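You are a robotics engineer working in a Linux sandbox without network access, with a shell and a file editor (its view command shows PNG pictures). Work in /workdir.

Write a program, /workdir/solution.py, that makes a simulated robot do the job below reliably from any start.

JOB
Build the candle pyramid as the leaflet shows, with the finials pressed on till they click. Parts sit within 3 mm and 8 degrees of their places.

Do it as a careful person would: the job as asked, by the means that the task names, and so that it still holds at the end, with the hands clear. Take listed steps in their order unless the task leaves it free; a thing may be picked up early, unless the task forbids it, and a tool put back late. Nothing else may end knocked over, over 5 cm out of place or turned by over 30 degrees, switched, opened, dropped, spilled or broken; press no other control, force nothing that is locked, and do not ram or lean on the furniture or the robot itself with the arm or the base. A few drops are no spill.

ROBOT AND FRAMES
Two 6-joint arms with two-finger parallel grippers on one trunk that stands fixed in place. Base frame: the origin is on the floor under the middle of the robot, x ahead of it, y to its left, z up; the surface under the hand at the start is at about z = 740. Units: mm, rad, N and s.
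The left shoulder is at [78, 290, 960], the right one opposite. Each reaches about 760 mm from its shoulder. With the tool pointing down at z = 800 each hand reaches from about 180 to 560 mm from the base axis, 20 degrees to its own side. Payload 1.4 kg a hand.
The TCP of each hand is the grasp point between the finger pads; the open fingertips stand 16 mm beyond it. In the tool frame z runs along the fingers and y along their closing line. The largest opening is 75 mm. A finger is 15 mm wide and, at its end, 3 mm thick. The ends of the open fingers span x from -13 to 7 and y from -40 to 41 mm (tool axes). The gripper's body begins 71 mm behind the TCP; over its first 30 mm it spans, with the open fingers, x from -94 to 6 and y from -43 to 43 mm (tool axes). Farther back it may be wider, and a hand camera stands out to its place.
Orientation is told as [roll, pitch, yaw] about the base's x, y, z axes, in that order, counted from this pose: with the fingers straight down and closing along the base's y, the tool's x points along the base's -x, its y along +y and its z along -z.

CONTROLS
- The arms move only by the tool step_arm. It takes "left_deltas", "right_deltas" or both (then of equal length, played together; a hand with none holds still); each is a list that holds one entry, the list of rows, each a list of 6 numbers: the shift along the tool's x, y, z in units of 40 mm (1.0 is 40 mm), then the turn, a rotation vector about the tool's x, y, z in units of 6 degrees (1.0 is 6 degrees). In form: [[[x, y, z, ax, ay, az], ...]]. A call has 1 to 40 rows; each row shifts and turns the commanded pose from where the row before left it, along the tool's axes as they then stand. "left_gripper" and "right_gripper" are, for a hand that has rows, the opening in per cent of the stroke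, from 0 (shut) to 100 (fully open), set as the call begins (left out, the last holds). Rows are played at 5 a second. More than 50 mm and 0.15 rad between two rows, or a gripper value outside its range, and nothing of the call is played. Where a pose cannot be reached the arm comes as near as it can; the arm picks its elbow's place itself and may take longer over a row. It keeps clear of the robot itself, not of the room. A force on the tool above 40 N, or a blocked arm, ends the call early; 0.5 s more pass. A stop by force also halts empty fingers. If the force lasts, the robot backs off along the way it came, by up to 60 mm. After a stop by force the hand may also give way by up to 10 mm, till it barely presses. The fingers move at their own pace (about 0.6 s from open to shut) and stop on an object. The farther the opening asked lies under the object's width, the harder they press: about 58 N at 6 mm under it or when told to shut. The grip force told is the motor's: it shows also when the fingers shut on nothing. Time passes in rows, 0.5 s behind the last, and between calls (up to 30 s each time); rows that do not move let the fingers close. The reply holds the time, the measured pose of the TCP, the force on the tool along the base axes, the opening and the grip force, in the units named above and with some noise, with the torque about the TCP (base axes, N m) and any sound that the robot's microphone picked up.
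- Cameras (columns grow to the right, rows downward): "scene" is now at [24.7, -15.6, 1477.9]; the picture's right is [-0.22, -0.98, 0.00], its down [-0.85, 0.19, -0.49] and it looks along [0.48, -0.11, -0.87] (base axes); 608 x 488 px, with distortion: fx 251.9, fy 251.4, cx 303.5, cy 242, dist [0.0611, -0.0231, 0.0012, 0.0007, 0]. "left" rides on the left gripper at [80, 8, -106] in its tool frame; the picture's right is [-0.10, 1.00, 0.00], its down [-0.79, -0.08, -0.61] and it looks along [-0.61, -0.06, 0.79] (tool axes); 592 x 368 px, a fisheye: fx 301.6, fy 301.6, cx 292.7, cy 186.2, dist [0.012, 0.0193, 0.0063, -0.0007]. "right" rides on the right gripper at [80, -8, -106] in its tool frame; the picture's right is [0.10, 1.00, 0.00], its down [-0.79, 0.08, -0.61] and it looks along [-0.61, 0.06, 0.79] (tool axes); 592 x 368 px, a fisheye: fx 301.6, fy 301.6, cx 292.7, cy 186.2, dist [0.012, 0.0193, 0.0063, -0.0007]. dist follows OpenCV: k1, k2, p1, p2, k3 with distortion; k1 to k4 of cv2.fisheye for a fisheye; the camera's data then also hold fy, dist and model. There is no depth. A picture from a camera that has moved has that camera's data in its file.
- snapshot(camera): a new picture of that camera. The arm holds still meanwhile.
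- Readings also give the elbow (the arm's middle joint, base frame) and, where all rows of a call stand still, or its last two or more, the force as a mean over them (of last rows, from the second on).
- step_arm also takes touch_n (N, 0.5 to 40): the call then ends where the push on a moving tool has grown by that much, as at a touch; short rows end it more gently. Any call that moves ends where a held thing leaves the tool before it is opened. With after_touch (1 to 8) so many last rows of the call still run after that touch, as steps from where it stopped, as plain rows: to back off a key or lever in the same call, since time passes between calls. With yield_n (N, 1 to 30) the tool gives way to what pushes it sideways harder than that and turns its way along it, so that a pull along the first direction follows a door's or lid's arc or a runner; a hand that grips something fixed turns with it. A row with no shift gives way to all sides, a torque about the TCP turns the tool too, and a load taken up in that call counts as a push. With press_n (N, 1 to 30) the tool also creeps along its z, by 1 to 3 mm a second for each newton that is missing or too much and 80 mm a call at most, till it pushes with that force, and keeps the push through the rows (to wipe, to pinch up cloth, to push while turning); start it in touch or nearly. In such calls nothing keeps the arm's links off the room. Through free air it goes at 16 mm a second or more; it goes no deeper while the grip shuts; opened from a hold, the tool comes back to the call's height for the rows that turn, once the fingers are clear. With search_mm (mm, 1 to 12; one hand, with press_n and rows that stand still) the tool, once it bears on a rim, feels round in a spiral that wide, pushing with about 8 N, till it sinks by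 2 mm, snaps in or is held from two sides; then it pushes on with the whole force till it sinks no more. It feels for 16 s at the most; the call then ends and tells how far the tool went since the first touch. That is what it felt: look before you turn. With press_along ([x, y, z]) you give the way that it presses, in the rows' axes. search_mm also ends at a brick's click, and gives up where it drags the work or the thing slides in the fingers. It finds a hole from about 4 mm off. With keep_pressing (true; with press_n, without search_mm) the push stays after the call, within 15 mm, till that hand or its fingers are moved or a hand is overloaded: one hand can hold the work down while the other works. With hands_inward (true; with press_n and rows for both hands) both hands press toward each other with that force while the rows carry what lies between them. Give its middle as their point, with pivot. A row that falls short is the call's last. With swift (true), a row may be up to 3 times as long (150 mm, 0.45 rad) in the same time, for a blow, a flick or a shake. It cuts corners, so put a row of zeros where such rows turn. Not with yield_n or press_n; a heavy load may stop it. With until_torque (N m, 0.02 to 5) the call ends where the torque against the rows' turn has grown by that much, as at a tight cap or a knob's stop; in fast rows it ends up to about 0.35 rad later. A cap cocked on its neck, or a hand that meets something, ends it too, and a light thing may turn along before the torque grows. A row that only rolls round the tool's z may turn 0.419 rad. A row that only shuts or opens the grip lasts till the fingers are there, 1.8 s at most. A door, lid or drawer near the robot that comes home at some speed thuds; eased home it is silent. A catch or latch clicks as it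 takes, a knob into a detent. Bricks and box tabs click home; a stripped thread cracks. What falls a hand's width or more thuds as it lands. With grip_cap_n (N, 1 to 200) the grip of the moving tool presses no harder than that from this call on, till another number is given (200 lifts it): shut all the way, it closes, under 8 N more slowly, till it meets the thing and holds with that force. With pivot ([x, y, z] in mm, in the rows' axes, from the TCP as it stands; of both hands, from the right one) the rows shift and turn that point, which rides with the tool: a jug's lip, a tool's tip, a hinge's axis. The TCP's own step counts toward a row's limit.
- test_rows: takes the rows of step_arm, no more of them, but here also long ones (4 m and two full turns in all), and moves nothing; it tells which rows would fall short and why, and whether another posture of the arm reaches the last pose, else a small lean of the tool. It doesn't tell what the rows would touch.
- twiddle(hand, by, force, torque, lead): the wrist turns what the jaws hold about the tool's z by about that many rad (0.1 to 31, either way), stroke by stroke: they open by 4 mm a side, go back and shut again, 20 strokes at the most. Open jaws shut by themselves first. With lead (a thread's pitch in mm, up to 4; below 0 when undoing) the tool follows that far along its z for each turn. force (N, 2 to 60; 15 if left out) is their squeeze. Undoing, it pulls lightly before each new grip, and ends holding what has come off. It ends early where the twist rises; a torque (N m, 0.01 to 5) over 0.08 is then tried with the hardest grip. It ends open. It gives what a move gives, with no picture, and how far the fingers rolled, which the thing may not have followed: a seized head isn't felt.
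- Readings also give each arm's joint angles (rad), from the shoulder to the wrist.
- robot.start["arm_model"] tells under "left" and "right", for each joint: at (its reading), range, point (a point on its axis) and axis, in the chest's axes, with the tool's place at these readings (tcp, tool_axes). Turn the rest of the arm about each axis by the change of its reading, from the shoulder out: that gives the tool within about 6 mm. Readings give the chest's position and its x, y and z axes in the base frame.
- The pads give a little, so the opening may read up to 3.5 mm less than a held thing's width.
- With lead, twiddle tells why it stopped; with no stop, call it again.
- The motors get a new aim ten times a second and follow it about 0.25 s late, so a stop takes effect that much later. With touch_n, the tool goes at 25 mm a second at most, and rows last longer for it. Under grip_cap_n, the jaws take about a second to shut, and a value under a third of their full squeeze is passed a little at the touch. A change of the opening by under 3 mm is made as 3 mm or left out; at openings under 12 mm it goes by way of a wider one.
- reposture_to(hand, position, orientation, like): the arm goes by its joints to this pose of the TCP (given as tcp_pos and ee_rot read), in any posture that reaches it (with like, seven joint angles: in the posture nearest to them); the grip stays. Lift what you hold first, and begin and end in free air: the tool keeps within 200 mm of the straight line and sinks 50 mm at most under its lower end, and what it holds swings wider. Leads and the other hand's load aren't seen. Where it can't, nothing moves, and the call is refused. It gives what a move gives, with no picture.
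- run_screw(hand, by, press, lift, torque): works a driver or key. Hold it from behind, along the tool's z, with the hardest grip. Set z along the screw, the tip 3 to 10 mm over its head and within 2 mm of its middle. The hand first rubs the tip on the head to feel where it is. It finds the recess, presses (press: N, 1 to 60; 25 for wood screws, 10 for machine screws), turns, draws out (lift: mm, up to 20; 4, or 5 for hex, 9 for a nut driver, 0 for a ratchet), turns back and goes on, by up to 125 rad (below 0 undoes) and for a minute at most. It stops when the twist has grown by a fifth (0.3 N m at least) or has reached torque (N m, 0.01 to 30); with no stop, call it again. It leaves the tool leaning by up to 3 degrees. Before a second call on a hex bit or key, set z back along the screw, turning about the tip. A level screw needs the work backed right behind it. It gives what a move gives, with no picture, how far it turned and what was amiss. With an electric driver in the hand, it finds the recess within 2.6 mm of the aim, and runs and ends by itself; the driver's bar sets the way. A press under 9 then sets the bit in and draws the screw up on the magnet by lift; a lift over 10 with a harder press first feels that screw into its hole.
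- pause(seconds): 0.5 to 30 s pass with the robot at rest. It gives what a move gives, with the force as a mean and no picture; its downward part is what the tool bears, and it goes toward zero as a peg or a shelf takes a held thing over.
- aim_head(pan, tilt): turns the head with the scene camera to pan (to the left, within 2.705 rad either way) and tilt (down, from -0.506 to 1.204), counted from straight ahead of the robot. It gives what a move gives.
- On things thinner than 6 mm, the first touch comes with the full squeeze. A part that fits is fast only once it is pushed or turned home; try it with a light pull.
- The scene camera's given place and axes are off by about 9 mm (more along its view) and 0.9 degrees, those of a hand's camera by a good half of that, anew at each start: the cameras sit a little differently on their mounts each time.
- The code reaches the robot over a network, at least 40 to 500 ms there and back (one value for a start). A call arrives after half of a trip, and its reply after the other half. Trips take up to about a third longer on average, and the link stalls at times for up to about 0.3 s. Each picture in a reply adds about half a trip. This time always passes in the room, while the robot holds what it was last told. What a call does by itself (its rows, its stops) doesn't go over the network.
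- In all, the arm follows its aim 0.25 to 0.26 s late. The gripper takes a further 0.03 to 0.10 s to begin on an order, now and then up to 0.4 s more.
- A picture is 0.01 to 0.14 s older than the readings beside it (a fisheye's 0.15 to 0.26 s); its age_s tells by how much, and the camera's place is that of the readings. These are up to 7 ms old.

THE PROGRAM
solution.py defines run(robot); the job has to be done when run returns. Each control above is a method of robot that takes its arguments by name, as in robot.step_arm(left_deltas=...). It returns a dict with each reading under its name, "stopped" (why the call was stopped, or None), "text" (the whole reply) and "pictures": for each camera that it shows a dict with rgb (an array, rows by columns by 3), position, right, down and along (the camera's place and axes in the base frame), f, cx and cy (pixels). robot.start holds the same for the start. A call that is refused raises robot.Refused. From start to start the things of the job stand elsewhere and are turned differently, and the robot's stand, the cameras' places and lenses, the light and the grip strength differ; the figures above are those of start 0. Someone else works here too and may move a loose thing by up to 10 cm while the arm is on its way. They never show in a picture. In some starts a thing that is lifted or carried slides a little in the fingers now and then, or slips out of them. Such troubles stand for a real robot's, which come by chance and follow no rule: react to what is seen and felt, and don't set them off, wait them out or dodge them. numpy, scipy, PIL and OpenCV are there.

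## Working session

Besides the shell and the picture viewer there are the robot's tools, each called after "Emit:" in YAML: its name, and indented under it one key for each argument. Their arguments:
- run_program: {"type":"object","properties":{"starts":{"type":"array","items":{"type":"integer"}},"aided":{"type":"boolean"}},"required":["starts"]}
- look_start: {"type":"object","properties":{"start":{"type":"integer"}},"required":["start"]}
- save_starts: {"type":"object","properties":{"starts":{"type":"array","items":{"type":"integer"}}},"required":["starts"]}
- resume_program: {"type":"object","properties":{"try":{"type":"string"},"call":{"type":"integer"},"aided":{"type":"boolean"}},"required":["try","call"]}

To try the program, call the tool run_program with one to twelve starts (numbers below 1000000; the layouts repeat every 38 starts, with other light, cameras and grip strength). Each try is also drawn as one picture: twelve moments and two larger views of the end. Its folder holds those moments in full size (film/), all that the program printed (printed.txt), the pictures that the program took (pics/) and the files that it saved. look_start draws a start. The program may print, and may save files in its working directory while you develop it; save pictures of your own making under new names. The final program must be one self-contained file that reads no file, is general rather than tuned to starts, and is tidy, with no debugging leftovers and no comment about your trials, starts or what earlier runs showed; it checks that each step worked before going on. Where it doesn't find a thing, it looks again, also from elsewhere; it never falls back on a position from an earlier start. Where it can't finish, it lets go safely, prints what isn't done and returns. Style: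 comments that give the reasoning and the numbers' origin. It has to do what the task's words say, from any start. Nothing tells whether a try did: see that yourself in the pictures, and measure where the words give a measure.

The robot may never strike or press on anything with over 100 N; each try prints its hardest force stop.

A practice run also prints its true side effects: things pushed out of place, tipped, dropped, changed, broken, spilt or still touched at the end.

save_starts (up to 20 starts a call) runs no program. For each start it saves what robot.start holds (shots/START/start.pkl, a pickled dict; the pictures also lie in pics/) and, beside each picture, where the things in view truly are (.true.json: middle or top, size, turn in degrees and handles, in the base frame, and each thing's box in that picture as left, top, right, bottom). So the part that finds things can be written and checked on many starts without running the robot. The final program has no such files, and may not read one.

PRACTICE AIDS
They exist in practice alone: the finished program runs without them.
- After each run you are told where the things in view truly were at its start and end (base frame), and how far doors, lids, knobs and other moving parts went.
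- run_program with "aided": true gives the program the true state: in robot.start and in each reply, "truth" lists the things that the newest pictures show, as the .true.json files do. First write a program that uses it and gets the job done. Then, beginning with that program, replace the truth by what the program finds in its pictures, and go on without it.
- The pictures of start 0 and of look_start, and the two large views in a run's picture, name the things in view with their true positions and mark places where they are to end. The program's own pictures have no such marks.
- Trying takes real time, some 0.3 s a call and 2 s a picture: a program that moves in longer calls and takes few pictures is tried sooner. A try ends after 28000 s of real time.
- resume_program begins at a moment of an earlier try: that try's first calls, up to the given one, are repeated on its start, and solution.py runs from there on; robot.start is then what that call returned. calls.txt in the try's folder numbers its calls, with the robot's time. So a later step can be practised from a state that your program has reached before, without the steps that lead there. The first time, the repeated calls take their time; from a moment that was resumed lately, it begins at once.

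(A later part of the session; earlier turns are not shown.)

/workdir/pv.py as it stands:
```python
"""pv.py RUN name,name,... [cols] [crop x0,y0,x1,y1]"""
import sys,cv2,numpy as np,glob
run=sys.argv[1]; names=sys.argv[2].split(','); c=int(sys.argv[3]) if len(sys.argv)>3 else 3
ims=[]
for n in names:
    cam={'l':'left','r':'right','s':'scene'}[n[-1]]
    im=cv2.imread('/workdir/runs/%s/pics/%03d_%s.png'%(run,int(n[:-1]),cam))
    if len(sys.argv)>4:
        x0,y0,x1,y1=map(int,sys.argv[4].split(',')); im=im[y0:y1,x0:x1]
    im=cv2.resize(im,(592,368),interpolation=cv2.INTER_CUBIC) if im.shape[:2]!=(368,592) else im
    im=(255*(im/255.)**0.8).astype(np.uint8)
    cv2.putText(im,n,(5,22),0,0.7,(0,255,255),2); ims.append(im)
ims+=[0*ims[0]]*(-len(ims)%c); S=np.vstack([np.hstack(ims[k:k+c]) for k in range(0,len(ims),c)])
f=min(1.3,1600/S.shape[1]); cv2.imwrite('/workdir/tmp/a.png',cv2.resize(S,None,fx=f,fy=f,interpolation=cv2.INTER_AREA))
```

```bash
cd /workdir && cat src/p6_plan.py; cat tmp/probe.py
```

```text
# ---------------------------------------------------------------- room to move

def hand_points(opening):
    """Points on a hand's surface in its tool frame, closest together at the fingertips."""
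    return np.vstack([FINGER_POINTS * [1, side, 1] + [0, side * opening / 2, 0] for side in (-1, 1)] + [BODY_POINTS])


FINGER_POINTS = np.vstack([solid.skin(spacing) for solid, spacing in zip(FINGERS[1].solids, (4, 8, 13, 13))])
BODY_POINTS = np.vstack([solid.skin(15.0) for solid in PALM.solids + WRIST.solids])
BALL = unit(np.array([corner for corner in itertools.product((-1, 0, 1), repeat=3) if any(corner)]))


def link_points(calibration, angles, radius=42):
    """Points on the forearm, the wrist and the motor that stands out from it, as balls along them."""
    angles = angles + calibration.zeros
    elbow, wrist, sideways = np.moveaxis(skeleton(angles), -2, 0)
    motor = sideways - 55 * (turn_z(angles[..., 0]) @ turn_y(slopes(angles)[..., 2]))[..., 0]
    centres = np.stack([wrist + (elbow - wrist) * share for share in np.linspace(0, 1, 6)] + [sideways, motor], -2)
    return (centres[..., None, :] + radius * BALL).reshape(*angles.shape[:-1], 8 * len(BALL), 3) + calibration.root


class Relief:
    """The heights of all that stands on the bench, on a grid of 1 mm, widened by a range of margins.

    Hands come and go from straight above, so the room under an overhang is of no use to them.
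    """
    CORNER, CELLS = np.array([0, -700]), (1000, 1460)
    MARGINS = np.array([0, 1, 2, 3, 4, 6, 8, 11, 15, 20, 26])

    def __init__(self, things, clutter):
        first = (self.CORNER - GRID[0, 0, :2]) / GRID_STEP
        cells = [np.round(first[k] + np.arange(self.CELLS[k]) / GRID_STEP).astype(int) for k in (0, 1)]
        heights = np.int16(clutter.take(cells[0], 0, mode="clip").take(cells[1], 1, mode="clip"))
        heights[:PLATE_FRONT - 6] = PLATE_TOP - TABLE
        for thing in things + [Thing(PEDESTAL, frame([60, y, TABLE]), FIXED) for y in (-300, 300)]:
            for points in thing.shape.skins:
                self.raise_under(heights, moved(thing.pose, points) - [*self.CORNER, TABLE])
        layers = [heights]
        for step in np.diff(self.MARGINS):
            disc = np.hypot(*np.mgrid[-step:step + 1, -step:step + 1]) < step + 0.2 + 0.3 * (len(layers) % 2)
            layers.append(cv2.dilate(layers[-1], np.uint8(disc)))
        self.layers = np.stack(layers)

    @staticmethod
    def raise_under(heights, points):
        low = np.maximum(points[:, :2].min(0) - 1, 0).astype(int)
        window = heights[low[0]:max(int(points[:, 0].max()) + 2, 0), low[1]:max(int(points[:, 1].max()) + 2, 0)]
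        solid, corners = np.zeros_like(window), np.int32(np.round(points[:, :2] - low))[:, ::-1]
        for height in np.unique(np.round(points[:, 2])) if window.size else ():
            cv2.fillConvexPoly(solid, cv2.convexHull(corners[points[:, 2] >= height - 1]), float(height))
        np.maximum(window, solid, out=window)

    def gaps(self, points, sideways=0.0, below=0.0):
        """For each list of points, the least level distance to anything, less the allowances."""
        x, y = (np.clip(points[..., k] + (0.5 - self.CORNER[k]), 0, self.CELLS[k] - 1).astype(np.int32) for k in (0, 1))
        height = points[..., 2] - TABLE - below
        near = height < self.layers[-1][x, y]
        gaps = np.full(near.shape, 40.0, np.float32)
        gaps[near] = np.r_[-1, self.MARGINS][(height[near] >= self.layers[:, x[near], y[near]]).sum(0)]
        return (gaps - sideways).min(-1)

    def hides(self, points, eyes):
        """For each point and eye, whether anything stands between them."""
        return self.gaps(np.linspace(points, eyes, 20, axis=-2)[..., 2:, :]) < 0

    def hand_gaps(self, poses, points):
        # The farther from the TCP, the less exactly the hand's shape and place are known.
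        allowance = np.clip(np.linalg.norm(points, axis=1) / 20 - 1.5, 0, 5)
        return self.gaps(moved(np.float32(poses), np.float32(points)), allowance, 1.2 + allowance)


def arm_points(arm, angles):
    """Points all over an arm, with what it holds, at one or many sets of joint angles."""
    points = hand_points(arm.opening)[::2]
    if arm.held:
        points = np.r_[points, moved(arm.held.local, arm.held.shape.skin[::len(arm.held.shape.skin) // 250 + 1])]
    return np.concatenate([moved(arm.pose_at(angles), points), link_points(arm.calibration, angles)], -2)


def ascent(arm, angles, relief, steps=30):
    """Joint angles that lift the tool in steps of 10 mm.

    It goes straight up at first and while the elbow is well bent. After that it draws back as
    well, or the shoulder alone lifts it, whichever has more room.
    """
    path = [angles]
    for step in range(steps):
        here = path[-1]
        shifts = 10 * UP - np.array([[0], [4], [8]]) * level(here[0])
        ways = np.r_[arm.angles_at(shifted(arm.pose_at(here), shifts)), [here - [0, 0.02, 0, 0, 0, 0]]]
        straightening = (min(here[2], KINK + 0.65) - ways[:, 2]).clip(0) * (step > 2)
        cramped = arm.leeway(ways) < min(arm.leeway(here), 0.04) - 1e-6
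        costs = np.array([0, 0.3, 0.6, 1]) + 30 * straightening + 100 * cramped
        if costs.argmin() > 0:
            costs += 10 / relief.gaps(arm_points(arm, ways)).clip(0.5, 20)
        path.append(ways[costs.argmin()])


def over_the_top(arm, goal, relief):
    """The way up from where the arm is and the way down to the goal, high enough to cross between."""
    def clear(angles):
        return relief.gaps(arm_points(arm, angles), below=25.0) >= 20

    ways = [ascent(arm, arm.angles, relief), ascent(arm, goal, relief)]
    heights, ends = [arm.pose_at(way)[:, 2, 3] for way in ways], [np.argmax(clear(way)) for way in ways]
    while max(ends) < len(ways[0]):
        up, down = ways[0][:ends[0] + 1], ways[1][ends[1]::-1]
        across = between(up[-1], down[0], strides(up[-1], down[0], 20, 0.1))
        if clear(across).all():
            return up, across, down
        ends[int(heights[1][ends[1]] < heights[0][ends[0]])] += 1
    raise Trouble(f"the {arm.name} arm has no free way")


def guarded_points(arm, angles):
    """Points on an arm as its readings have it. The links count as thicker: the robot stops well before they meet."""
    read = Calibration(arm.side)
    return np.concatenate([moved(read.pose(angles), hand_points(arm.opening)[::2]), link_points(read, angles, 62)], -2)


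def distance_between(arm, path, other, drop=0.0):
    """How near the arm comes along the path to the other one, also if that is lowered by the drop.

    The robot refuses rows by its readings, which can put the hands 40 mm nearer than they are,
    so these count as well. They are known exactly, and need 25 mm less of a margin.
    """
    others = other.angles_at(shifted(other.pose, np.unique([0, -drop / 2, -drop])[:, None] * UP))
    true, read = (cKDTree(np.vstack(points(other, others))).query(points(arm, path), distance_upper_bound=80)[0].min()
                  for points in (arm_points, guarded_points))
    return min(true, read + 25)


# ---------------------------------------------------------------- grasps

SPINS = frame(rotation=turn_z(np.arange(0, 360, 10) * DEG))
PICK_ROOM, RELEASE_ROOM = 11.0, 7.0     # how much wider than the part the fingers open
HOVER = 48.0    # over a grasp; the fingertips then clear a pillar's top by 13


class Grasps:
    """The ways to hold a part across its axis, as tool poses in the part's frame.

    Each site gives the height over the foot where the pads end, and the part's width there.
    The fingers are at one of the leans (degrees) from the axis, which they cross at one of the
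    depths beyond the TCP. A keyed part has holes to line up, so its spin in the hand matters.
    """
    PAD = np.array([(6.8, 0, 16), (-4.2, 0, 16), (6.8, 0, 4), (-15, 0, 4)])

    def __init__(self, shape, sites, depths, leans, keyed=False, by_ends=False):
        rows = []
        for (rank, (height, width)), depth, lean in itertools.product(enumerate(sites), depths, leans):
            pose = frame(rotation=attitude(0, lean * DEG)) @ frame(-depth * UP)
            crossing = (height - moved(pose, self.PAD)[:, 2].min()) * UP
            if shape.distance(moved(shifted(pose, crossing), hand_points(width + 3))).min() > 0.3:
                # A small forward lean gives the hand's camera its best view. At -37 degrees it sees
                # the part end on, and cannot tell how far off it is. A deep grip holds best.
                cost = min(((lean - 20) / 60) ** 2, 2) + 12 * np.exp(-((lean + 37) / 14) ** 2) + (depth / 12) ** 4
                rows.append((shifted(pose, crossing), crossing, width, cost + 3 * rank))
        for side, height, lean in itertools.product((-90, 90), (2, 3.5), range(-30, 51, 20)) if by_ends else ():
            # Between foot and tip, to get a lying part out from where its sides cannot be reached.
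            pose = frame(rotation=attitude(side * DEG, lean * DEG)) @ frame([-1.3, 0, -12])
            pose = shifted(pose, (height - moved(pose, self.PAD)[:, 2].min()) * UP)
            rows.append((inverse(shape.rests()[1]) @ pose, shape.middle, shape.height, 5 + height / 2))
        self.poses, self.crossings, self.widths, self.costs = map(np.array, zip(*rows))
        self.keyed = keyed


STEEP, ANY_LEAN = range(-20, 70, 5), range(-120, 121, 10)
GRASPS = {
    CUP: Grasps(CUP, [(2.5, 20.5)], [9], STEEP),
    BAR: Grasps(BAR, [(8, 45)], [9], STEEP),
    TURNTABLE: Grasps(TURNTABLE, [(11, 18)], [7], STEEP, keyed=True),
    CROWN: Grasps(CROWN, [(11.5, 32)], [7], STEEP, keyed=True),
    WHEEL: Grasps(WHEEL, [(28.5, 18)], [7], STEEP),
    TREE: Grasps(TREE, [(15, 21), (24, 18), (35, 13)], [6, 10, 12],
                 [*range(-150, -20, 15), *STEEP, *range(70, 151, 10)]),
    PILLAR: Grasps(PILLAR, [(104, 18), (46, 18)], [4, 11], ANY_LEAN),
    CANDLE: Grasps(CANDLE, [(40, 14)], [4, 12], ANY_LEAN),
    FINIAL: Grasps(FINIAL, [(2.5, 18)], [7, 11, 13], range(-145, 146, 10), by_ends=True),
    SHAFT: Grasps(SHAFT, [(130, 16)], [5, 11.5], ANY_LEAN),
}


def body_gaps(arm, angles, points):
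    """How far a hand stays from the robot's body as the readings have it, since the robot refuses to go nearer."""
    # Besides the hand itself it keeps two balls clear, one round the fingertips and one round their roots.
    points, radii = np.r_[points, [(0, 0, 10), (-44, 0, -30)]], np.r_[np.zeros(len(points)), 17, 45]
    x, y, z = np.moveaxis(moved(shifted(tool_pose(angles), [60, 300 * arm.side, 960]), points), -1, 0)
    plate = x - PLATE_FRONT, z - PLATE_TOP - 15
    pedestal = np.hypot(x - 60, np.abs(y) - 300) - PEDESTAL.radius, z - TABLE - PEDESTAL.height
    return (np.linalg.norm(np.clip([plate, pedestal], 0, None), axis=1).min(0) - radii).min(-1)


def slant_costs(poses):
    """A closing line that is not level would tip the part as the fingers shut or open."""
    return 25 * poses[..., 2, 1] ** 2


def pose_costs(arm, poses, relief, opening, lift=HOVER, reserve=1):
    """How awkward each tool pose is to come down to; infinite where it is out of reach or has no room.

    A plan keeps a reserve of both, since a part never sits in the fingers quite as planned.
    """
    angles = arm.angles_at(np.array([poses, shifted(poses, lift * UP)]))
    # A nearly straight elbow has little reach left for corrections, and makes them coarse.
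    spare, angles = arm.leeway(angles - [0, 0, 0.08, 0, 0, 0]).min(0), angles[0]
    left, gaps, points = np.flatnonzero(spare > 0.02 + 0.04 * reserve), np.zeros(len(poses)), hand_points(opening)
    for some in (points[ConvexHull(points).vertices], points[::6], points):
        for batch in np.array_split(left, len(left) * len(some) // 200000 + 1):
            gaps[batch] = relief.hand_gaps(shifted(poses[batch], 2.5 * (1 - reserve) * UP), some)
            if (poses[batch, 0, 3] < 380).any():    # aims lead by 5 to 10 mm
                gaps[batch] = np.minimum(gaps[batch], (body_gaps(arm, angles[batch], some) - 10) / 3)
        left = left[gaps[left] >= reserve]
    costs = np.full(len(poses), np.inf)
    # The weights make a roomy pose with a well-bent elbow and a straight wrist cost about 1.
    posture = 0.25 * (angles[left, 4:] ** 2).sum(1) + (0.9 / (angles[left, 2] - KINK).clip(0.45, 1.2)) ** 4 - 0.3
    costs[left] = 8 / gaps[left].clip(0.5, 15) + 0.15 / spare[left].clip(None, 0.5) + posture
    # No camera measures the links, so their places are known to a centimetre only.
    room = relief.gaps(link_points(arm.calibration, angles[left]), 8, 8)
    costs[left] += np.where(room < 0, np.inf, (12 - room).clip(0) / 3)
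    return costs


class Holds:
    """All grasps of a part at one pose, with their costs.

    The axes of the costs are: arm, grasp, choices that are free again at the next pose, and
    the spin in the hand that a keyed part keeps. A lying part may be taken a little askew,
    since the closing fingers turn it straight.
    """

    def __init__(self, arms, thing, relief, room=PICK_ROOM, lift=HOVER, picking=True):
        grasps, pose = GRASPS[thing.shape], thing.pose
        choices = [(0, room)] + [(0, 6)] * picking
        if picking and tilt_of(pose) > 1:
            choices += [(k * 15, room + abs(k) * 6) for k in (-1, 1, -2, 2)]
        skews, rooms = np.array(choices).T[..., None]
        spins = SPINS[::18] if thing.shape is BAR else SPINS[np.abs((pose @ SPINS)[:, 2, 1]) < 0.4]
        crossings = moved(pose, grasps.crossings)[:, None, None]
        tools = frame(crossings, turn_z(skews * DEG)) @ shifted(pose @ spins @ grasps.poses[:, None, None], -crossings)
        widths = grasps.widths[:, None, None]
        openings = np.broadcast_to(widths + rooms, tools.shape[:3])
        own = grasps.costs[:, None, None] / 2 + (skews * widths / 270) ** 2 + 3 * (rooms < room) + slant_costs(tools)
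        costs = np.array([own] * len(arms))
        for (arm, each), opening in itertools.product(zip(arms, costs), np.unique(openings)):
            each[openings == opening] += pose_costs(arm, tools[openings == opening], relief, opening, lift)
        for (arm, each), (height, cost) in itertools.product(zip(arms, costs), [(lift, 4), (0, 1.5)] * picking):
            # Without a view of the part, the grasp has only the survey to go by.
            free = each < np.inf
            eyes = (tools[free] @ arm.mount)[:, :3, 3] + height * UP
            each[free] += cost * relief.hides(np.broadcast_to(crossings, (*free.shape, 3))[free], eyes)
        axes = (len(tools), -1, len(SPINS) // 4) if grasps.keyed else (len(tools), -1, 1)
        self.tools, self.openings = tools.reshape(*axes, 4, 4), openings.reshape(axes)
        self.costs = costs.reshape(len(arms), *axes)
        self.least = self.costs.min(2, keepdims=True)


def viewpoints(arm, target):
    """Joint angles that show the target in the part of the hand's picture that the fingers leave free."""
    heading, dip, distance, aside, below = np.array(list(itertools.product(
        np.arange(0, 360, 15) * DEG, np.array([12, 25, 40, 55, 70]) * DEG, (185, 225, 280, 350, 430),
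        np.array([-25, 0, 25]) * DEG, np.array([16, 25]) * DEG))).T
    sight = attitude(heading, np.pi / 2 - dip)
    rotation = sight @ turn_x(aside) @ turn_y(below)
    angles = arm.angles_at(frame(target - sight[:, :, 2] * distance[:, None] - rotation @ arm.mount[:3, 3], rotation))
    return angles[arm.leeway(angles) > 0.08]


def run(robot):
    s=robot.start
    print([l for l in s['text'].split('\n') if not l.startswith(('left','chest','head'))])
    print([(t['name'],t['centre'],t['tilt']) for t in s.get('truth') or [] if 'candle' in t['name']])
    for c in ('right','left'):
        r=robot.snapshot(camera=c)
        print([(t['name'],t['centre'],t['tilt']) for t in r.get('truth',[]) if 'candle' in t['name'] or 'base' in t['name']])
```

```bash
cd /workdir && ls runs/055_start2037/film; python - <<'E'
import cv2,glob,numpy as np
f=sorted(glob.glob('runs/055_start2037/film/*.png'))
ims=[cv2.imread(x) for x in f]
print([i.shape for i in ims])
sel=[ims[k] for k in (0,5,6,7,8,9)]
h,w=sel[0].shape[:2]
sel=[cv2.resize(i[int(h*.2):int(h*.7),int(w*.2):int(w*.7)],(530,425),interpolation=cv2.INTER_CUBIC) for i in sel]
cv2.imwrite('tmp/a.png',np.vstack([np.hstack(sel[:3]),np.hstack(sel[3:])]))
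E
```

```text
00_0s.png
01_52s.png
02_93s.png
03_180s.png
04_300s.png
05_506s.png
06_697s.png
07_961s.png
08_1142s.png
09_1346s.png
10_1558s.png
11_1818s.png
[(400, 640, 3), (400, 640, 3), (400, 640, 3), (400, 640, 3), (400, 640, 3), (400, 640, 3), (400, 640, 3), (400, 640, 3), (400, 640, 3), (400, 640, 3), (400, 640, 3), (400, 640, 3)]
```

View /workdir/tmp/a.png

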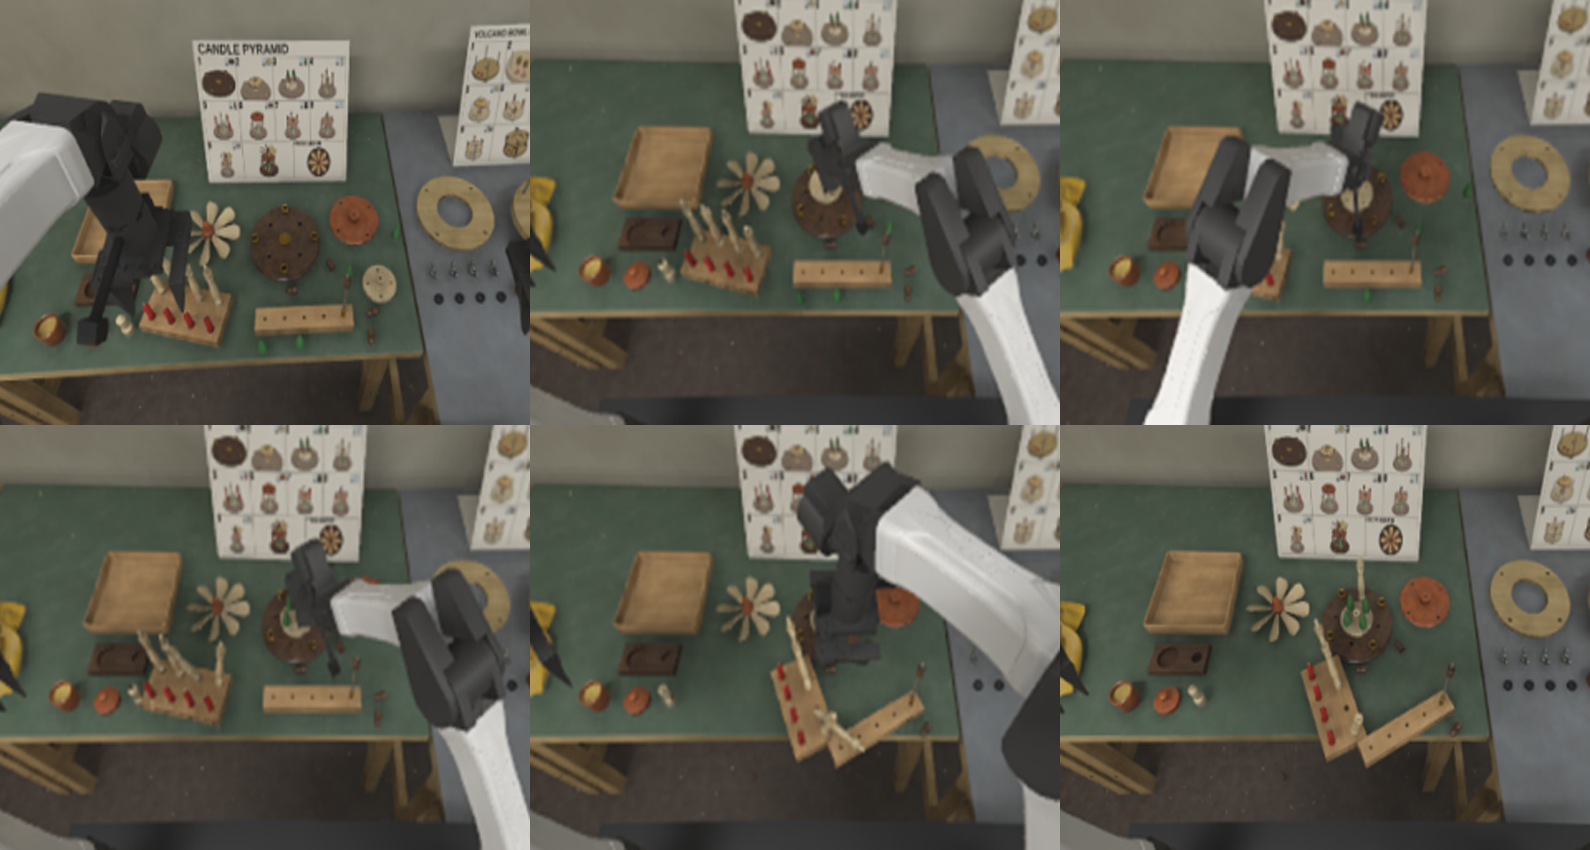

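```bash
cd /workdir && cat src/p5_survey.py; cat src/dev_job.py src/dev_rec.py mk.sh; ls *.py *.sh
```

```text
# ---------------------------------------------------------------- survey

# Looks for either hand: x, y to its own side, z, then in degrees the heading toward the middle,
# the lean and a sideways tilt. They cover the bench, turn every joint both ways, and stay
# 80 mm over the tallest part, more than an arm is off before it is calibrated.
SURVEY = [(230, 330, 990, 0, -7, 0), (430, 330, 1010, -10, 8, 0), (520, 230, 1000, 60, 30, -15),
          (420, 230, 1000, 95, 6, 0), (400, 60, 1000, 85, 12, -10), (420, 60, 1010, 10, 10, 10),
          (235, 70, 990, 0, -7, 0), (380, 110, 1000, -65, 5, 15), (330, 220, 980, 40, 35, 0)]
LARGE = BASE, CROWN, WHEEL, TURNTABLE, LONG_RACK, WIDE_RACK
# The holes in which parts may stand: the part, what has the holes, and where in that the part's foot is.
SOCKETS = [(CANDLE, WIDE_RACK, [(x, y, 4) for x in (-27, 27) for y in (-72, -24, 24, 72)]),
           (PILLAR, WIDE_RACK, [(x, y, 13) for x in (-27, 27) for y in (-72, -24, 24, 72)]),
           (SHAFT, LONG_RACK, [(0, y, 4) for y in (-94.5, 94.5)]),
           (TREE, TURNTABLE, TREE_FEET), (PILLAR, BASE, PILLAR_FEET), (CANDLE, BASE, CUPS)]
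COUNTS = {**dict.fromkeys(LARGE, 1), CANDLE: 4, PILLAR: 4, SHAFT: 1, TREE: 4, FINIAL: 4, LEAFLET: 1}
LEVELS = 0, 22, 9, 31, 139  # where a part may come to lie: bench, base or rack, a loose disc, turntable, crown
STANDING, SEATED = sigmas(1.5, 0.2, 0.2, 2), sigmas(0.3, 0.3, 0.15, 4)


def double(thing, slack, pose=None):
    """A stand-in for the thing, for fits that are not to move it."""
    other = Thing(thing.shape, thing.pose if pose is None else pose, slack)
    other.members = thing, *thing.members
    return other


class Shot:
    """A hand's picture with the readings beside it and the fits of the things that it shows."""

    def __init__(self, arm, picture):
        self.arm, self.motors, self.sense, self.fits = arm, arm.motors, arm.sense, {}
        self.view = View(picture, arm.mount, FIXED, arm)

    def place_view(self, slack):
        calibration = self.arm.calibration
        self.view.hang(None, calibration.pose(self.motors - calibration.play * self.sense) @ self.arm.mount, slack)
        self.view.screens = [screen for screen in self.view.screens if screen.parent] + self.arm.body()


def find_mount(arm, shots):
    """Finds how the camera sits on the hand, from the fingers in its pictures."""
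    camera = Node(arm.mount, sigmas(4, 4, 0.6, 0.6), arm)
    for shot in shots:
        shot.view.hang(camera, camera.pose, FIXED)
    for _ in range(2):
        fits = measure([(shot.view, finger) for shot in shots[::-2] for finger in arm.fingers], arm.hand)
        camera.slack = sigmas(1, 1, 0.3, 0.3)
    if np.median([fit.quality for fit in fits]) < GOOD:
        raise Trouble(f"the {arm.name} camera does not show its fingers")
    arm.mount = camera.local
    for shot in shots:
        shot.view.screen_with(arm.hand)
        shot.place_view(FIXED)


def calibrate(shots):
    """Finds the arms' errors and the things' places on the bench that best explain all fits."""
    rows = [(shot, thing, fit) for shot in shots for thing, fit in shot.fits.items()]
    arms = list(dict.fromkeys(shot.arm for shot, _, _ in rows))
    things = list(dict.fromkeys(thing for _, thing, _ in rows))
    of_arm = np.array([arms.index(shot.arm) for shot, _, _ in rows])
    of_thing = [things.index(thing) for _, thing, _ in rows]
    motors, sense = np.array([(shot.motors, shot.sense) for shot, _, _ in rows]).swapaxes(0, 1)
    unseen = inverse(np.array([shot.arm.mount @ fit.pose for shot, _, fit in rows]))
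    strengths, axes = np.linalg.eigh([fit.information for _, _, fit in rows])
    weights = axes * np.sqrt(strengths.clip(0))[:, None]
    before, size = np.array([thing.pose for thing in things]), len(Calibration.SIZES)

    def unpacked(numbers):
        steps = numbers[size * len(arms):].reshape(-1, 3) * [20, 20, 0.3]
        return ([Calibration(arm.side, numbers[size * k:size * (k + 1)]) for k, arm in enumerate(arms)],
                frame(before[:, :3, 3] + steps * [1, 1, 0], turn_z(steps[:, 2]) @ before[:, :3, :3]))

    def misfits(numbers, trust):
        calibrations, poses = unpacked(numbers)
        tools = np.array([each.pose(motors - each.play * sense) for each in calibrations])[of_arm, range(len(rows))]
        errors = np.einsum("ni,nij->nj", twist_of(unseen @ inverse(tools) @ poses[of_thing]), weights)
        return np.r_[(errors * trust).ravel(), numbers]

    numbers, trust = np.concatenate([arm.calibration.numbers for arm in arms] + [np.zeros(3 * len(things))]), 0.1
    for _ in range(3):
        numbers = least_squares(misfits, numbers, args=(trust,), max_nfev=3, x_scale=10.0).x
        errors = misfits(numbers, 1.0)[:6 * len(rows)].reshape(-1, 6)
        # An arm repeats itself less well than a fit does, and a fit that is far off is a wrong one.
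        trust = 0.4 / np.sqrt(1 + (errors ** 2).sum(1, keepdims=True) / 12 ** 2)
    calibrations, poses = unpacked(numbers)
    for arm, calibration in zip(arms, calibrations):
        arm.calibration = calibration
        arm.drop_trim()
    for thing, pose in zip(things, poses):
        thing.hang(None, pose, STANDING)


def map_bench(evidence):
    """Over the grid: where the bench is bare, and heights for whatever else stands about."""
    green, grey = (evidence.slices(colour, 0).sum(0) for colour in ("bench", "grey"))
    seen = green[..., 1]
    bare = green[..., 0] > 0.6 * seen + 0.1
    unknown = ndimage.binary_opening((seen > 1.5) & (green[..., 0] + grey[..., 0] < 0.25 * seen), np.ones((3, 3)))
    unknown[:np.argmax(bare.sum(1) > 80) + 3] = False   # the floor before the bench
    beside = ~ndimage.binary_dilation(bare.sum(0) > 10, iterations=30)  # the next table's kit has tall rods
    return bare, np.maximum(55 * unknown, 180 * beside)


class Bench:
    """What is known of the bench: the arms, the things on it and the pictures taken of it."""

    def __init__(self, robot):
        self.robot, self.arms = robot, [Arm(robot, "left"), Arm(robot, "right")]
        self.things, self.views = [], []
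        self.casts = {camera: bench_tint(picture["rgb"]) for camera, picture in robot.start["pictures"].items()}
        self.bare = self.clutter = np.zeros(GRID.shape[:2])
        self.homes = {}         # where a thing stood before it was slid aside
        self.mirages = []       # where a closer look did not show a part
        self.mishaps = []       # the poses of the hands when there was trouble
        self.random = np.random.default_rng(0)

    def all(self, shape):
        return [thing for thing in self.things if thing.shape is shape]

    def one(self, shape):
        if not self.all(shape):
            raise Changed(f"the {shape.name} is not to be seen")
        return self.all(shape)[0]

    def whole(self, thing):
        """The thing with the parts that sit on it. Trees and wheel may turn, so they do not count for the base."""
        parts = tuple(part for part in self.things if part.foot is not None and thing in part.parent.chain()
                      and part.shape is not WHEEL and (part.shape is not TREE or part.parent is thing))
        for part in parts:
            part.reseat()
        return joined(thing, parts) if parts else thing

    def large(self):
        return [self.whole(thing) for thing in self.things if thing.shape in LARGE and not thing.parent]

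    def picture(self, camera):
        return dict(self.robot.snapshot(camera=camera)["pictures"][camera], bench=self.casts[camera])

    def head_view(self):
        picture = self.picture("scene")
        axes = Rotation.from_matrix(np.transpose([picture["right"], picture["down"], picture["along"]]))
        view = View(picture, frame(picture["position"], axes.as_matrix()), sigmas(12, 8, 0.8, 1.2))
        return self.anchored(view)

    def anchored(self, view):
        """The view, with its pose corrected by the large things that it shows."""
        measure([(view, double(thing, STANDING)) for thing in self.large()], self.things)
        view.slack = sigmas(1, 1 if self.things else 6, 0.1, 0.1)
        return view

    def survey(self, pan):
        """Calibrates both arms on the large things, then finds all the others. With a pan, all looks are varied."""
        self.things, shots = [], []
        for arm in self.arms:
            arm.calibration = Calibration(arm.side)
            arm.sweep(arm.parked, 75)
        self.robot.aim_head(pan=pan, tilt=1.05)
        overview = self.head_view()
        for shape in LARGE:
            self.find(shape, [overview], shape.rests())
        base = self.one(BASE)
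        for arm in self.arms:
            own = self.tour(arm, pan != 0)
            find_mount(arm, own)
            own.sort(key=lambda shot: -visible(shot.view, base, []))
            for shot in own:
                known = sum(len(other.fits) > 1 for other in own)
                self.sight(shot, sigmas(16, 10, 3, 2.5) / (1 + known), sigmas(4, 0.1, 0.1, 8) / (1 + known))
                if len(shot.fits) > 1 and known < 4:
                    calibrate(shots + own)
            if sum(len(shot.fits) > 0 for shot in own) < 6:
                raise Trouble(f"the {arm.name} camera shows too little to calibrate its arm")
            shots += own
            calibrate(shots)
        for shot in shots:
            self.sight(shot, sigmas(2, 2, 0.3, 0.3), STANDING)
        calibrate(shots)
        for shot in shots:
            shot.place_view(sigmas(0.7, 0.7, 0.1, 0.1))
        # What the hands do not see clearly as well was a false find of the head's coarse picture.
        self.things = [thing for thing in self.things
                       if sum(shot.fits[thing].quality > 0.6 for shot in shots if thing in shot.fits) > 1]
        self.views = [self.head_view()] + [shot.view for shot in shots]
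        self.find_missing()

    def find_missing(self):
        for shape in LARGE:
            self.find(shape, self.views, shape.rests())
        # The leaflet has the wall's colour, so only its edges tell where behind the base it stands.
        behind = [(0, frame(base.place + [x, y, 0]))
                  for base in self.all(BASE) for x in (160, 210) for y in range(-120, 121, 60)]
        self.find(LEAFLET, self.views[:1], [], behind)
        for shape, carrier, feet in SOCKETS:
            carriers = [thing for thing in self.all(carrier) if thing.parent or carrier is not TURNTABLE]
            # A part that was brushed may be left leaning in its hole.
            for leans in ([np.zeros(3)], 13 * DEG * level(np.arange(0, 360, 90) * DEG)):
                holes = [(0, frame(foot, turn(lean))) for thing in carriers
                         for foot in moved(thing.pose, np.array(feet)) for lean in leans]
                self.find(shape, self.views, [], holes)
        for shaft, rack in itertools.product(self.all(SHAFT), self.all(LONG_RACK)):
            if not self.all(SLEEVE):
                self.things.append(Thing(SLEEVE, inverse(rack.pose) @ frame([*shaft.place[:2], TABLE]), FIXED, rack))
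        for height, shape in itertools.product(LEVELS, (TREE, FINIAL, CANDLE, PILLAR, SHAFT)):
            self.find(shape, self.views, shape.rests(height))
        self.bare, self.clutter = map_bench(Evidence(self.views, self.things))

    def take_stock(self):
        """Looks over the bench again, from new places, forgets what is gone and looks for what is missing."""
        self.views = [self.head_view()]
        for arm in self.arms:
            for shot in self.tour(arm, True) if arm.held is None else ():
                shot.view.screen_with(arm.hand)
                shot.place_view(sigmas(2, 2, 0.3, 0.3))
                self.views.append(self.anchored(shot.view))
        for thing in [thing for thing in self.things if not thing.parent and thing.shape is not LEAFLET]:
            whole = self.whole(thing)
            group = [other for other in self.things if thing in other.chain()]
            self.things = [other for other in self.things if other not in group]
            quality, pose = self.try_place(whole.shape, thing.pose, 0.4)
            if quality < GOOD and whole.members:
                # What is built on the base goes along with it.
                places = Evidence(self.views, self.things).likely_poses(whole.shape, [frame(rotation=pose[:3, :3])])
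                trials = [self.try_place(whole.shape, place, 1.0) for _, place in places[:3]]
                quality, pose = max([(quality, pose)] + trials, key=lambda trial: trial[0])
            if quality > 0.7 * GOOD or whole.members:
                thing.hang(None, pose, STANDING)
                self.things += group
            else: note("  gone", thing.shape.name, thing.middle, quality)  #DEV
        self.find_spin()
        for part in self.fallen(GOOD):
            self.things = [thing for thing in self.things if part not in thing.chain()]
        self.find_missing()

    def find_spin(self):
        """Finds in the latest pictures how the turntable stands on its pin, since a touch sets it spinning."""
        for turntable in [thing for thing in self.all(TURNTABLE) if thing.foot is not None]:
            whole = self.whole(turntable)
            views = self.best_views(whole, self.views)[:3]
            for view in views:
                view.hang(None, view.pose, view.slack)
            trials = [double(whole, SEATED, whole.pose @ frame(rotation=turn_z(spin * DEG)))
                      for spin in range(0, 360, 12)]
            # Outline that is in the wrong place counts against a spin. A change has to gain about one hole's worth.
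            fits = [measure([(view, trial) for view in views], self.things) for trial in trials]
            merits = [sum((fit.quality - 0.3) * fit.count for fit in each) + 6 * (each is fits[0]) for each in fits]
            note("  spin", (bearing(trials[np.argmax(merits)].pose[:3, 0]) - bearing(turntable.pose[:3, 0])) / DEG, np.int32(np.sort(merits)[::-1][:4] - merits[0]))  #DEV
            turntable.hang(turntable.parent, trials[np.argmax(merits)].pose, SEATED)
            turntable.reseat()

    def fallen(self, least):
        """The loosely standing parts of the pyramid that the latest pictures show with less than that quality."""
        def quality(part):
            views = [view for view in self.best_views(part, self.views) if visible(view, part, self.things) > 0.4]
            fits = measure([(view, double(part, 2 * SEATED)) for view in views], self.things)
            return max([fit.quality for fit in fits if fit.count > 2 * Fit.FEWEST] or [GOOD])

        qualities = {part: quality(part)
                     for shape in (TREE, PILLAR, CANDLE) for part in self.all(shape) if part.foot is not None}
        note("  fallen", *["%s%d" % (part.shape.name[:2], 100 * q) for part, q in qualities.items()])  #DEV
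        return [part for part in qualities if qualities[part] < least]

    def try_place(self, shape, pose, doubt):
        views = self.best_views(Thing(shape, pose, FIXED), self.views)
        return self.try_pose(shape, pose, views, doubt) if views else (GOOD, pose)

    def tour(self, arm, varied):
        shots, rise = [], max([0] + [thing.top - TABLE - 170 for thing in self.things
                                     if thing.shape is not LEAFLET and thing.parent not in self.arms])
        for x, y, z, *degrees in SURVEY + varied * self.random.uniform(-1, 1, (len(SURVEY), 6)) * [20, 30, 0, 15, 3, 0]:
            heading, lean, tilt = np.array(degrees) * DEG * [-arm.side, 1, arm.side]
            angles = arm.angles_at(frame([x, y * arm.side, z + rise], attitude(heading, lean) @ turn_x(tilt)))
            if leeway(angles) > 0.04 or not varied:
                arm.sweep(angles, 75)
                shots.append(Shot(arm, self.picture(arm.name)))
        arm.sweep(arm.parked)
        return shots

    def sight(self, shot, view_slack, thing_slack):
        """Fits the things in one of the survey's pictures. Their places are left to the calibration."""
        shot.place_view(view_slack)
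        shown = [thing for thing in self.things if visible(shot.view, thing, []) > 0.45]
        fits = measure([(shot.view, double(thing, thing_slack)) for thing in shown], shown)
        shot.fits = {thing: fit for thing, fit in zip(shown, fits) if fit.quality > GOOD}

    def find(self, shape, views, rests, places=None):
        """Looks for the things of that shape that are not known yet: in those resting poses, or at those places."""
        found, count = [], COUNTS[shape] - len(self.all(shape))
        if count > 0 and places is None:
            taller = [thing for thing in self.things if thing.top > TABLE + moved(rests[0], shape.middle)[2]]
            places = Evidence(views, taller).likely_poses(shape, rests)[:count + 3]
        for score, pose in places if count > 0 else ():
            thing = Thing(shape, pose, FIXED)
            best = self.best_views(thing, views)
            if best:
                pose = max((self.try_pose(shape, guess, best[:2], 1.0) for guess in guesses(shape, pose, rests)),
                           key=lambda trial: trial[0])[1]
                score -= 0.2 * sum(np.linalg.norm(thing.middle - mirage) < 15 for mirage in self.mirages)
                found.append((*self.try_pose(shape, pose, best, 0.4), score))
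        if found: note("  find", shape.name, *["%.2f/%.2f@%s" % (q, s, moved(p, shape.middle).round().astype(int).tolist()) for q, p, s in sorted(found, key=lambda t: -t[0] - t[2])[:count + 1]])  #DEV
        for quality, pose, score in sorted(found, key=lambda trial: -trial[0] - trial[2]):
            thing = Thing(shape, pose, STANDING)
            # Slim outlines fit other things' edges by chance with up to 0.48.
            if quality > (0.5 if shape.lying else GOOD) and len(self.all(shape)) < COUNTS[shape] and self.can_be(thing):
                self.things.append(thing)

    def can_be(self, thing):
        """Whether the thing rests on something and is not within another."""
        skin = moved(thing.pose, thing.shape.skin[::5])
        core, borne = (skin + thing.middle) / 2, skin[:, 2].min() < TABLE + 6
        for other in self.things:
            outer, inner = (other.shape.distance(moved(inverse(other.pose), points)) for points in (skin, core))
            same = other.shape is thing.shape and np.linalg.norm(thing.middle - other.middle) < 14
            if same or (inner < 0).mean() > 0.3:
                return False
            borne |= outer.min() < 5 and other.shape is not LEAFLET
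        return borne

    def best_views(self, thing, views):
        merits = [visible(view, thing, self.things) ** 2 / np.linalg.norm(view.place - thing.middle) for view in views]
        return [views[k] for k in np.argsort(merits)[:-6:-1] if merits[k] > 0.2 * max(merits)]

    def try_pose(self, shape, pose, views, doubt):
        """Fits the shape near the pose, leaving the views as they are; gives the mean quality and the fitted pose."""
        leaning = 0.2 < tilt_of(pose) < 1.4     # that leaves more freedom, so it has to fit better
        propped = leaning or tilt_of(pose) > 1 and not shape.is_small
        up, tilt = (3, 8) if propped else (0.3, 0.5)
        slack = sigmas(max(5, shape.reach / 10), up, tilt, 15 if shape.reach < 110 else 6)
        thing = Thing(shape, pose, doubt * slack)
        before = {node: node.local for view in views for node in view.chain()}
        fits = measure([(view, thing) for view in views], self.things)
        for node, local in before.items():
            node.local = local
        return np.mean([fit.quality for fit in fits]) - 0.06 * leaning, thing.pose


def guesses(shape, pose, rests):
    """The poses to try at a place that the colours point to, since they say little about the turn."""
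    middle = moved(pose, shape.middle) * [1, 1, 0] + UP * TABLE
    if not rests:
        return [pose]
    if shape.is_small:
        # A tree may have toppled against a rack.
        rests = rests + [shape.resting(60 * DEG, rests[0][2, 3])] * (shape is TREE)
        return [frame(middle, turn_z(spin * DEG)) @ rest
                for rest in rests for spin in range(0, 360 if tilt_of(rest) else 1, 45)]
    spins = [0, 180] if tilt_of(pose) else np.arange(3) * 120 / shape.repeats if shape.repeats > 2 else [0]
    return [frame(middle, turn_z(spin * DEG)) @ shifted(pose, -middle) for spin in spins]


import io, os
LOG=open('log.txt','w'); CLOCK=[None]; SEEN=[0]
def note(*a): print('%4d'%(CLOCK[0].n if CLOCK[0] else 0),*['%.2f'%x if isinstance(x,(float,np.floating)) else x for x in a],file=LOG,flush=True)
def sounds(t): return [l[:90] for l in dict.fromkeys(t.split("\n")) if any(w in l.lower() for w in('sound','click','thud','slid','slip','heard'))]
def seen(b,views,fits,subjects):
    SEEN[0]+=1; ims=[]
    for v in views:
        F=[f for (w,t),f in fits.items() if w is v]; c=v.project(subjects[-1].place*.6+subjects[-1].middle*.4); R=110 if subjects[-1].shape.radius<30 else 170
        im=cv2.resize((np.clip((v.rgb/255.)**.75*1.15,0,1)*255).astype(np.uint8),None,fx=3,fy=3,interpolation=cv2.INTER_CUBIC)
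        for f in F:
            W=getattr(f,'weights',None)
            if W is None or len(W)!=len(f.pixels): W=np.zeros(len(f.pixels))
            for p,w in zip(f.pixels,W): cv2.circle(im,tuple(int(x) for x in((p+.5)*3-.5)*16),22,(0,255,255) if w>.4 else (255,0,255),-1,cv2.LINE_AA,4)
        c=np.clip(c,R,v.size-R).astype(int); im=im[3*(c[1]-R):3*(c[1]+R),3*(c[0]-R):3*(c[0]+R)][::-1,::-1,::-1]
        ims.append(cv2.resize(im,(600,600),interpolation=cv2.INTER_AREA))
    cv2.imwrite('look%03d.jpg'%SEEN[0],np.hstack(ims))
    note('  look',SEEN[0],' | '.join(' '.join('%s%d'%(t.shape.name[:2],f.quality*100) for (w,t),f in fits.items() if w is v) for v in views),
         'arm',twist_of(inverse(views[0].parent.pose_at(views[0].parent.angles))@views[0].parent.local)[:3].round(1))
class Pick(pickle.Pickler):
    def persistent_id(s,o):
        if isinstance(o,Recorder): return ('robot',)
        if isinstance(o,Shape): return ('shape',ALL_SHAPES.index(o))
        if isinstance(o,type) and globals().get(o.__name__) is o and o.__module__==Shape.__module__: return ('class',o.__name__)
class Unpick(pickle.Unpickler):
    def persistent_load(s,p): return CLOCK[0] if p[0]=='robot' else ALL_SHAPES[p[1]] if p[0]=='shape' else globals()[p[1]]
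ALL_SHAPES=[BASE,TURNTABLE,CROWN,WHEEL,PILLAR,CANDLE,TREE,FINIAL,SHAFT,WIDE_RACK,LONG_RACK,LEAFLET,SLEEVE,*FINGERS,PALM,WRIST,CUP,BAR]
def checkpoint(b,label=''):
    v,b.views=b.views,[]
    with open('state%d.pkl'%CLOCK[0].n,'wb') as f: Pick(f).dump(b)
    b.views=v; note('CHECKPOINT',label,'t=%.0f'%CLOCK[0].time,'cpu=%.0f'%time.process_time(),'mem=%d'%(__import__('resource').getrusage(0).ru_maxrss/1024))
    if os.path.exists('/workdir/tmp/stop_at') and label==open('/workdir/tmp/stop_at').read().strip(): raise RuntimeError('stop at')
def begin(robot,cls):
    CLOCK[0]=r=Recorder(robot)
    if robot.start['time_s']>1:
        f=open('/workdir/tmp/resume.txt').read().strip(); r.n=int(f.split('state')[-1][:-4]); b=Unpick(open(f,'rb')).load(); b.__class__=cls
        if not hasattr(b,'casts'): b.casts=old_casts(f)
        for a in b.arms:
            if not hasattr(a,'calls_since_pin'): a.calls_since_pin=np.inf; a.readings=robot.start[a.name+'_joint angles']
        return b
    return cls(r)
def old_casts(f):
    import glob
    return {c:bench_tint(cv2.imread(sorted(glob.glob(os.path.dirname(f)+'/pics/*_%s.*g'%c))[0])[...,::-1]) for c in('left','right','scene')}
import pickle, time, sys, traceback
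np.set_printoptions(precision=2, suppress=True, linewidth=200)
class Recorder:
    def __init__(s, robot):
        s.robot, s.start, s.Refused, s.f, s.n, s.time = robot, robot.start, robot.Refused, open('rec.pkl', 'wb'), 0, 0
        s.truth = robot.start.get('truth'); s.keep('start', {}, robot.start)
    def keep(s, name, k, r):
        for p in r.get('pictures', {}).values(): p['number'] = s.n
        s.time = r.get('time_s', s.time); s.truth = r.get('truth') or s.truth
        r = dict(r); r['pictures'] = {c: {a: b for a, b in p.items() if a != 'rgb'} for c, p in r.get('pictures', {}).items()}
        pickle.dump((name, k, r), s.f); s.f.flush()
    def __getattr__(s, name):
        if name.startswith('__'): raise AttributeError(name)
        def call(**k):
            r = getattr(s.robot, name)(**k); s.n += 1; s.keep(name, k, r); return r
        return call
cat src/p[1-8]*.py src/dev_rec.py src/dev_job.py exp.py > solution.py; python -c "import ast;ast.parse(open('solution.py').read())"
a1.py
a2.py
a3.py
a4.py
a4b.py
a5.py
a6.py
all4.sh
cam.py
d2.py
dev.py
ed.py
exp.py
exp_job.py
fin.py
ins.py
kin.py
kin_test.py
lay.py
lg.sh
lk.py
lk2.py
mall.sh
mk.sh
mock.py
mock2.py
mock_more.py
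mp.py
opt.py
pv.py
rp.py
rs.py
solution.py
st.py
synth.py
t1.py
t10.py
t11.py
t12.py
t2.py
t3.py
t4.py
t5.py
t6.py
t7.py
t8.py
t9.py
tr.py
xlib.py
xlib2.py
```

```bash
cd /workdir && cat rs.py rp.py | head -70; cat runs/055_start2037/pics/008_scene.json | head -c 900; echo; cat runs/055_start2037/pics/011_left.json | head -c 900; python pv.py 055_start2037 008s,061s,011l,013l,016l,018l 3
```

```text
"""replays a run's survey. usage: rs.py RUN"""
exec(open('/workdir/d2.py').read())
import resource
print('mem',resource.getrusage(0).ru_maxrss//1024)
note=lambda *a: print(*a) if a[0].strip()=='find' and a[1] in('tree','finial') else None
b=Builder(Replay(sys.argv[1])); b.survey(0); print('mem',resource.getrusage(0).ru_maxrss//1024,'cpu',time.process_time())
"""Replays recorded replies from a checkpoint. usage: rp.py RUN STATE STOP [script]; log in tmp/rp"""
import os; os.environ['OMP_NUM_THREADS']='1'; os.environ['OPENBLAS_NUM_THREADS']='1'
import sys,pickle,glob,shutil
RUN,ST,STOP=sys.argv[1],int(sys.argv[2]),int(sys.argv[3]); shutil.rmtree('/workdir/runs/rp',ignore_errors=True); os.makedirs('/workdir/runs/rp'); os.chdir('/workdir/runs/rp')
exec(compile(open('/workdir/solution.py').read(),'/workdir/solution.py','exec'))
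src=open('/workdir/d2.py').read(); exec(src[src.index('def rec('):src.index('class Replay')])
class End(BaseException): pass
class Rep:
    class Refused(Exception): pass
    def __init__(s): s.d,s.L=rec(RUN); s.n=ST; s.start=with_rgb(s.d,s.L[0][2]); s.time=0
    def __getattr__(s,name):
        if name.startswith('__'): raise AttributeError(name)
        def call(**k):
            if name=='snapshot':
                while not(s.L[s.n+1][0]==name and s.L[s.n+1][1]==k):
                    s.n+=1
                    if s.L[s.n][0]=='step_arm': note('   SKIP'); [a.read(s.L[s.n][2]) for a in b.arms if a.name+'_deltas' in s.L[s.n][1]]
            elif 0 in [v for a,v in k.items() if 'gripper' in a]:
                while 0 not in [v for a,v in s.L[s.n+1][1].items() if 'gripper' in a]: s.n+=1
            elif s.L[s.n+1][0]!=name: note('   EXTRA'); return dict(s.last,text='',stopped=None)
            s.n+=1
            if s.n>STOP: raise End
            r=s.L[s.n][2]; s.truth=r.get('truth') or s.__dict__.get('truth')
            if name!='snapshot': s.last=r
            return with_rgb(s.d,r)
        return call
CLOCK[0]=R=Rep()
if ST:
    b=Unpick(open(f'{R.d}/state{ST}.pkl','rb')).load()
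    for k,v in Builder(R).__dict__.items(): b.__dict__.setdefault(k,v)
else: b=Builder(R)
checkpoint=lambda b,l='':note('CHECKPOINT',l)
def go(f=None):
    try: (f or b.build)()
    except End: pass
if len(sys.argv)>4: exec(open('/workdir/'+sys.argv[4]).read())
else: go()
{"position": [26.8, -0.1, 1478.3], "right": [-0.0009, -1.0, 0.0], "down": [-0.8674, 0.0008, -0.4977], "along": [0.4977, -0.0004, -0.8674], "f": 248.9, "cx": 303.5, "cy": 242.0, "fy": 248.3, "dist": [0.0611, -0.0231, 0.0012, 0.0007, 0], "model": "radial", "age_s": 0.116}
{"position": [164.5, 338.0, 1103.9], "right": [0.0918, 0.9957, -0.012], "down": [0.8564, -0.0728, 0.5113], "along": [0.5082, -0.0572, -0.8593], "f": 301.6, "cx": 292.7, "cy": 186.2, "fy": 301.6, "dist": [0.012, 0.0193, 0.0063, -0.0007], "model": "fisheye", "age_s": 0.193}
```

View /workdir/tmp/a.png

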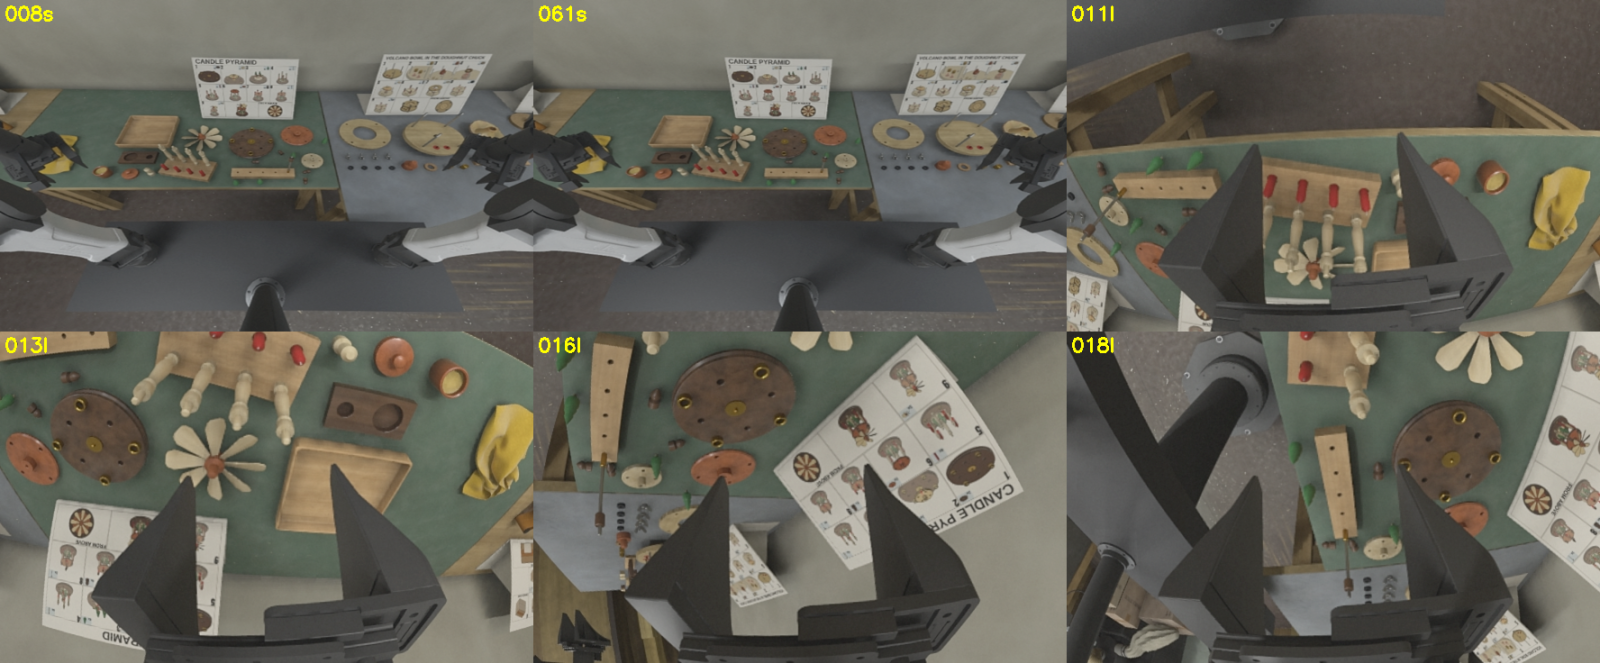

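```bash
cd /workdir && bash mk.sh && echo survey > tmp/stop_at
```

```text
(no output)
```

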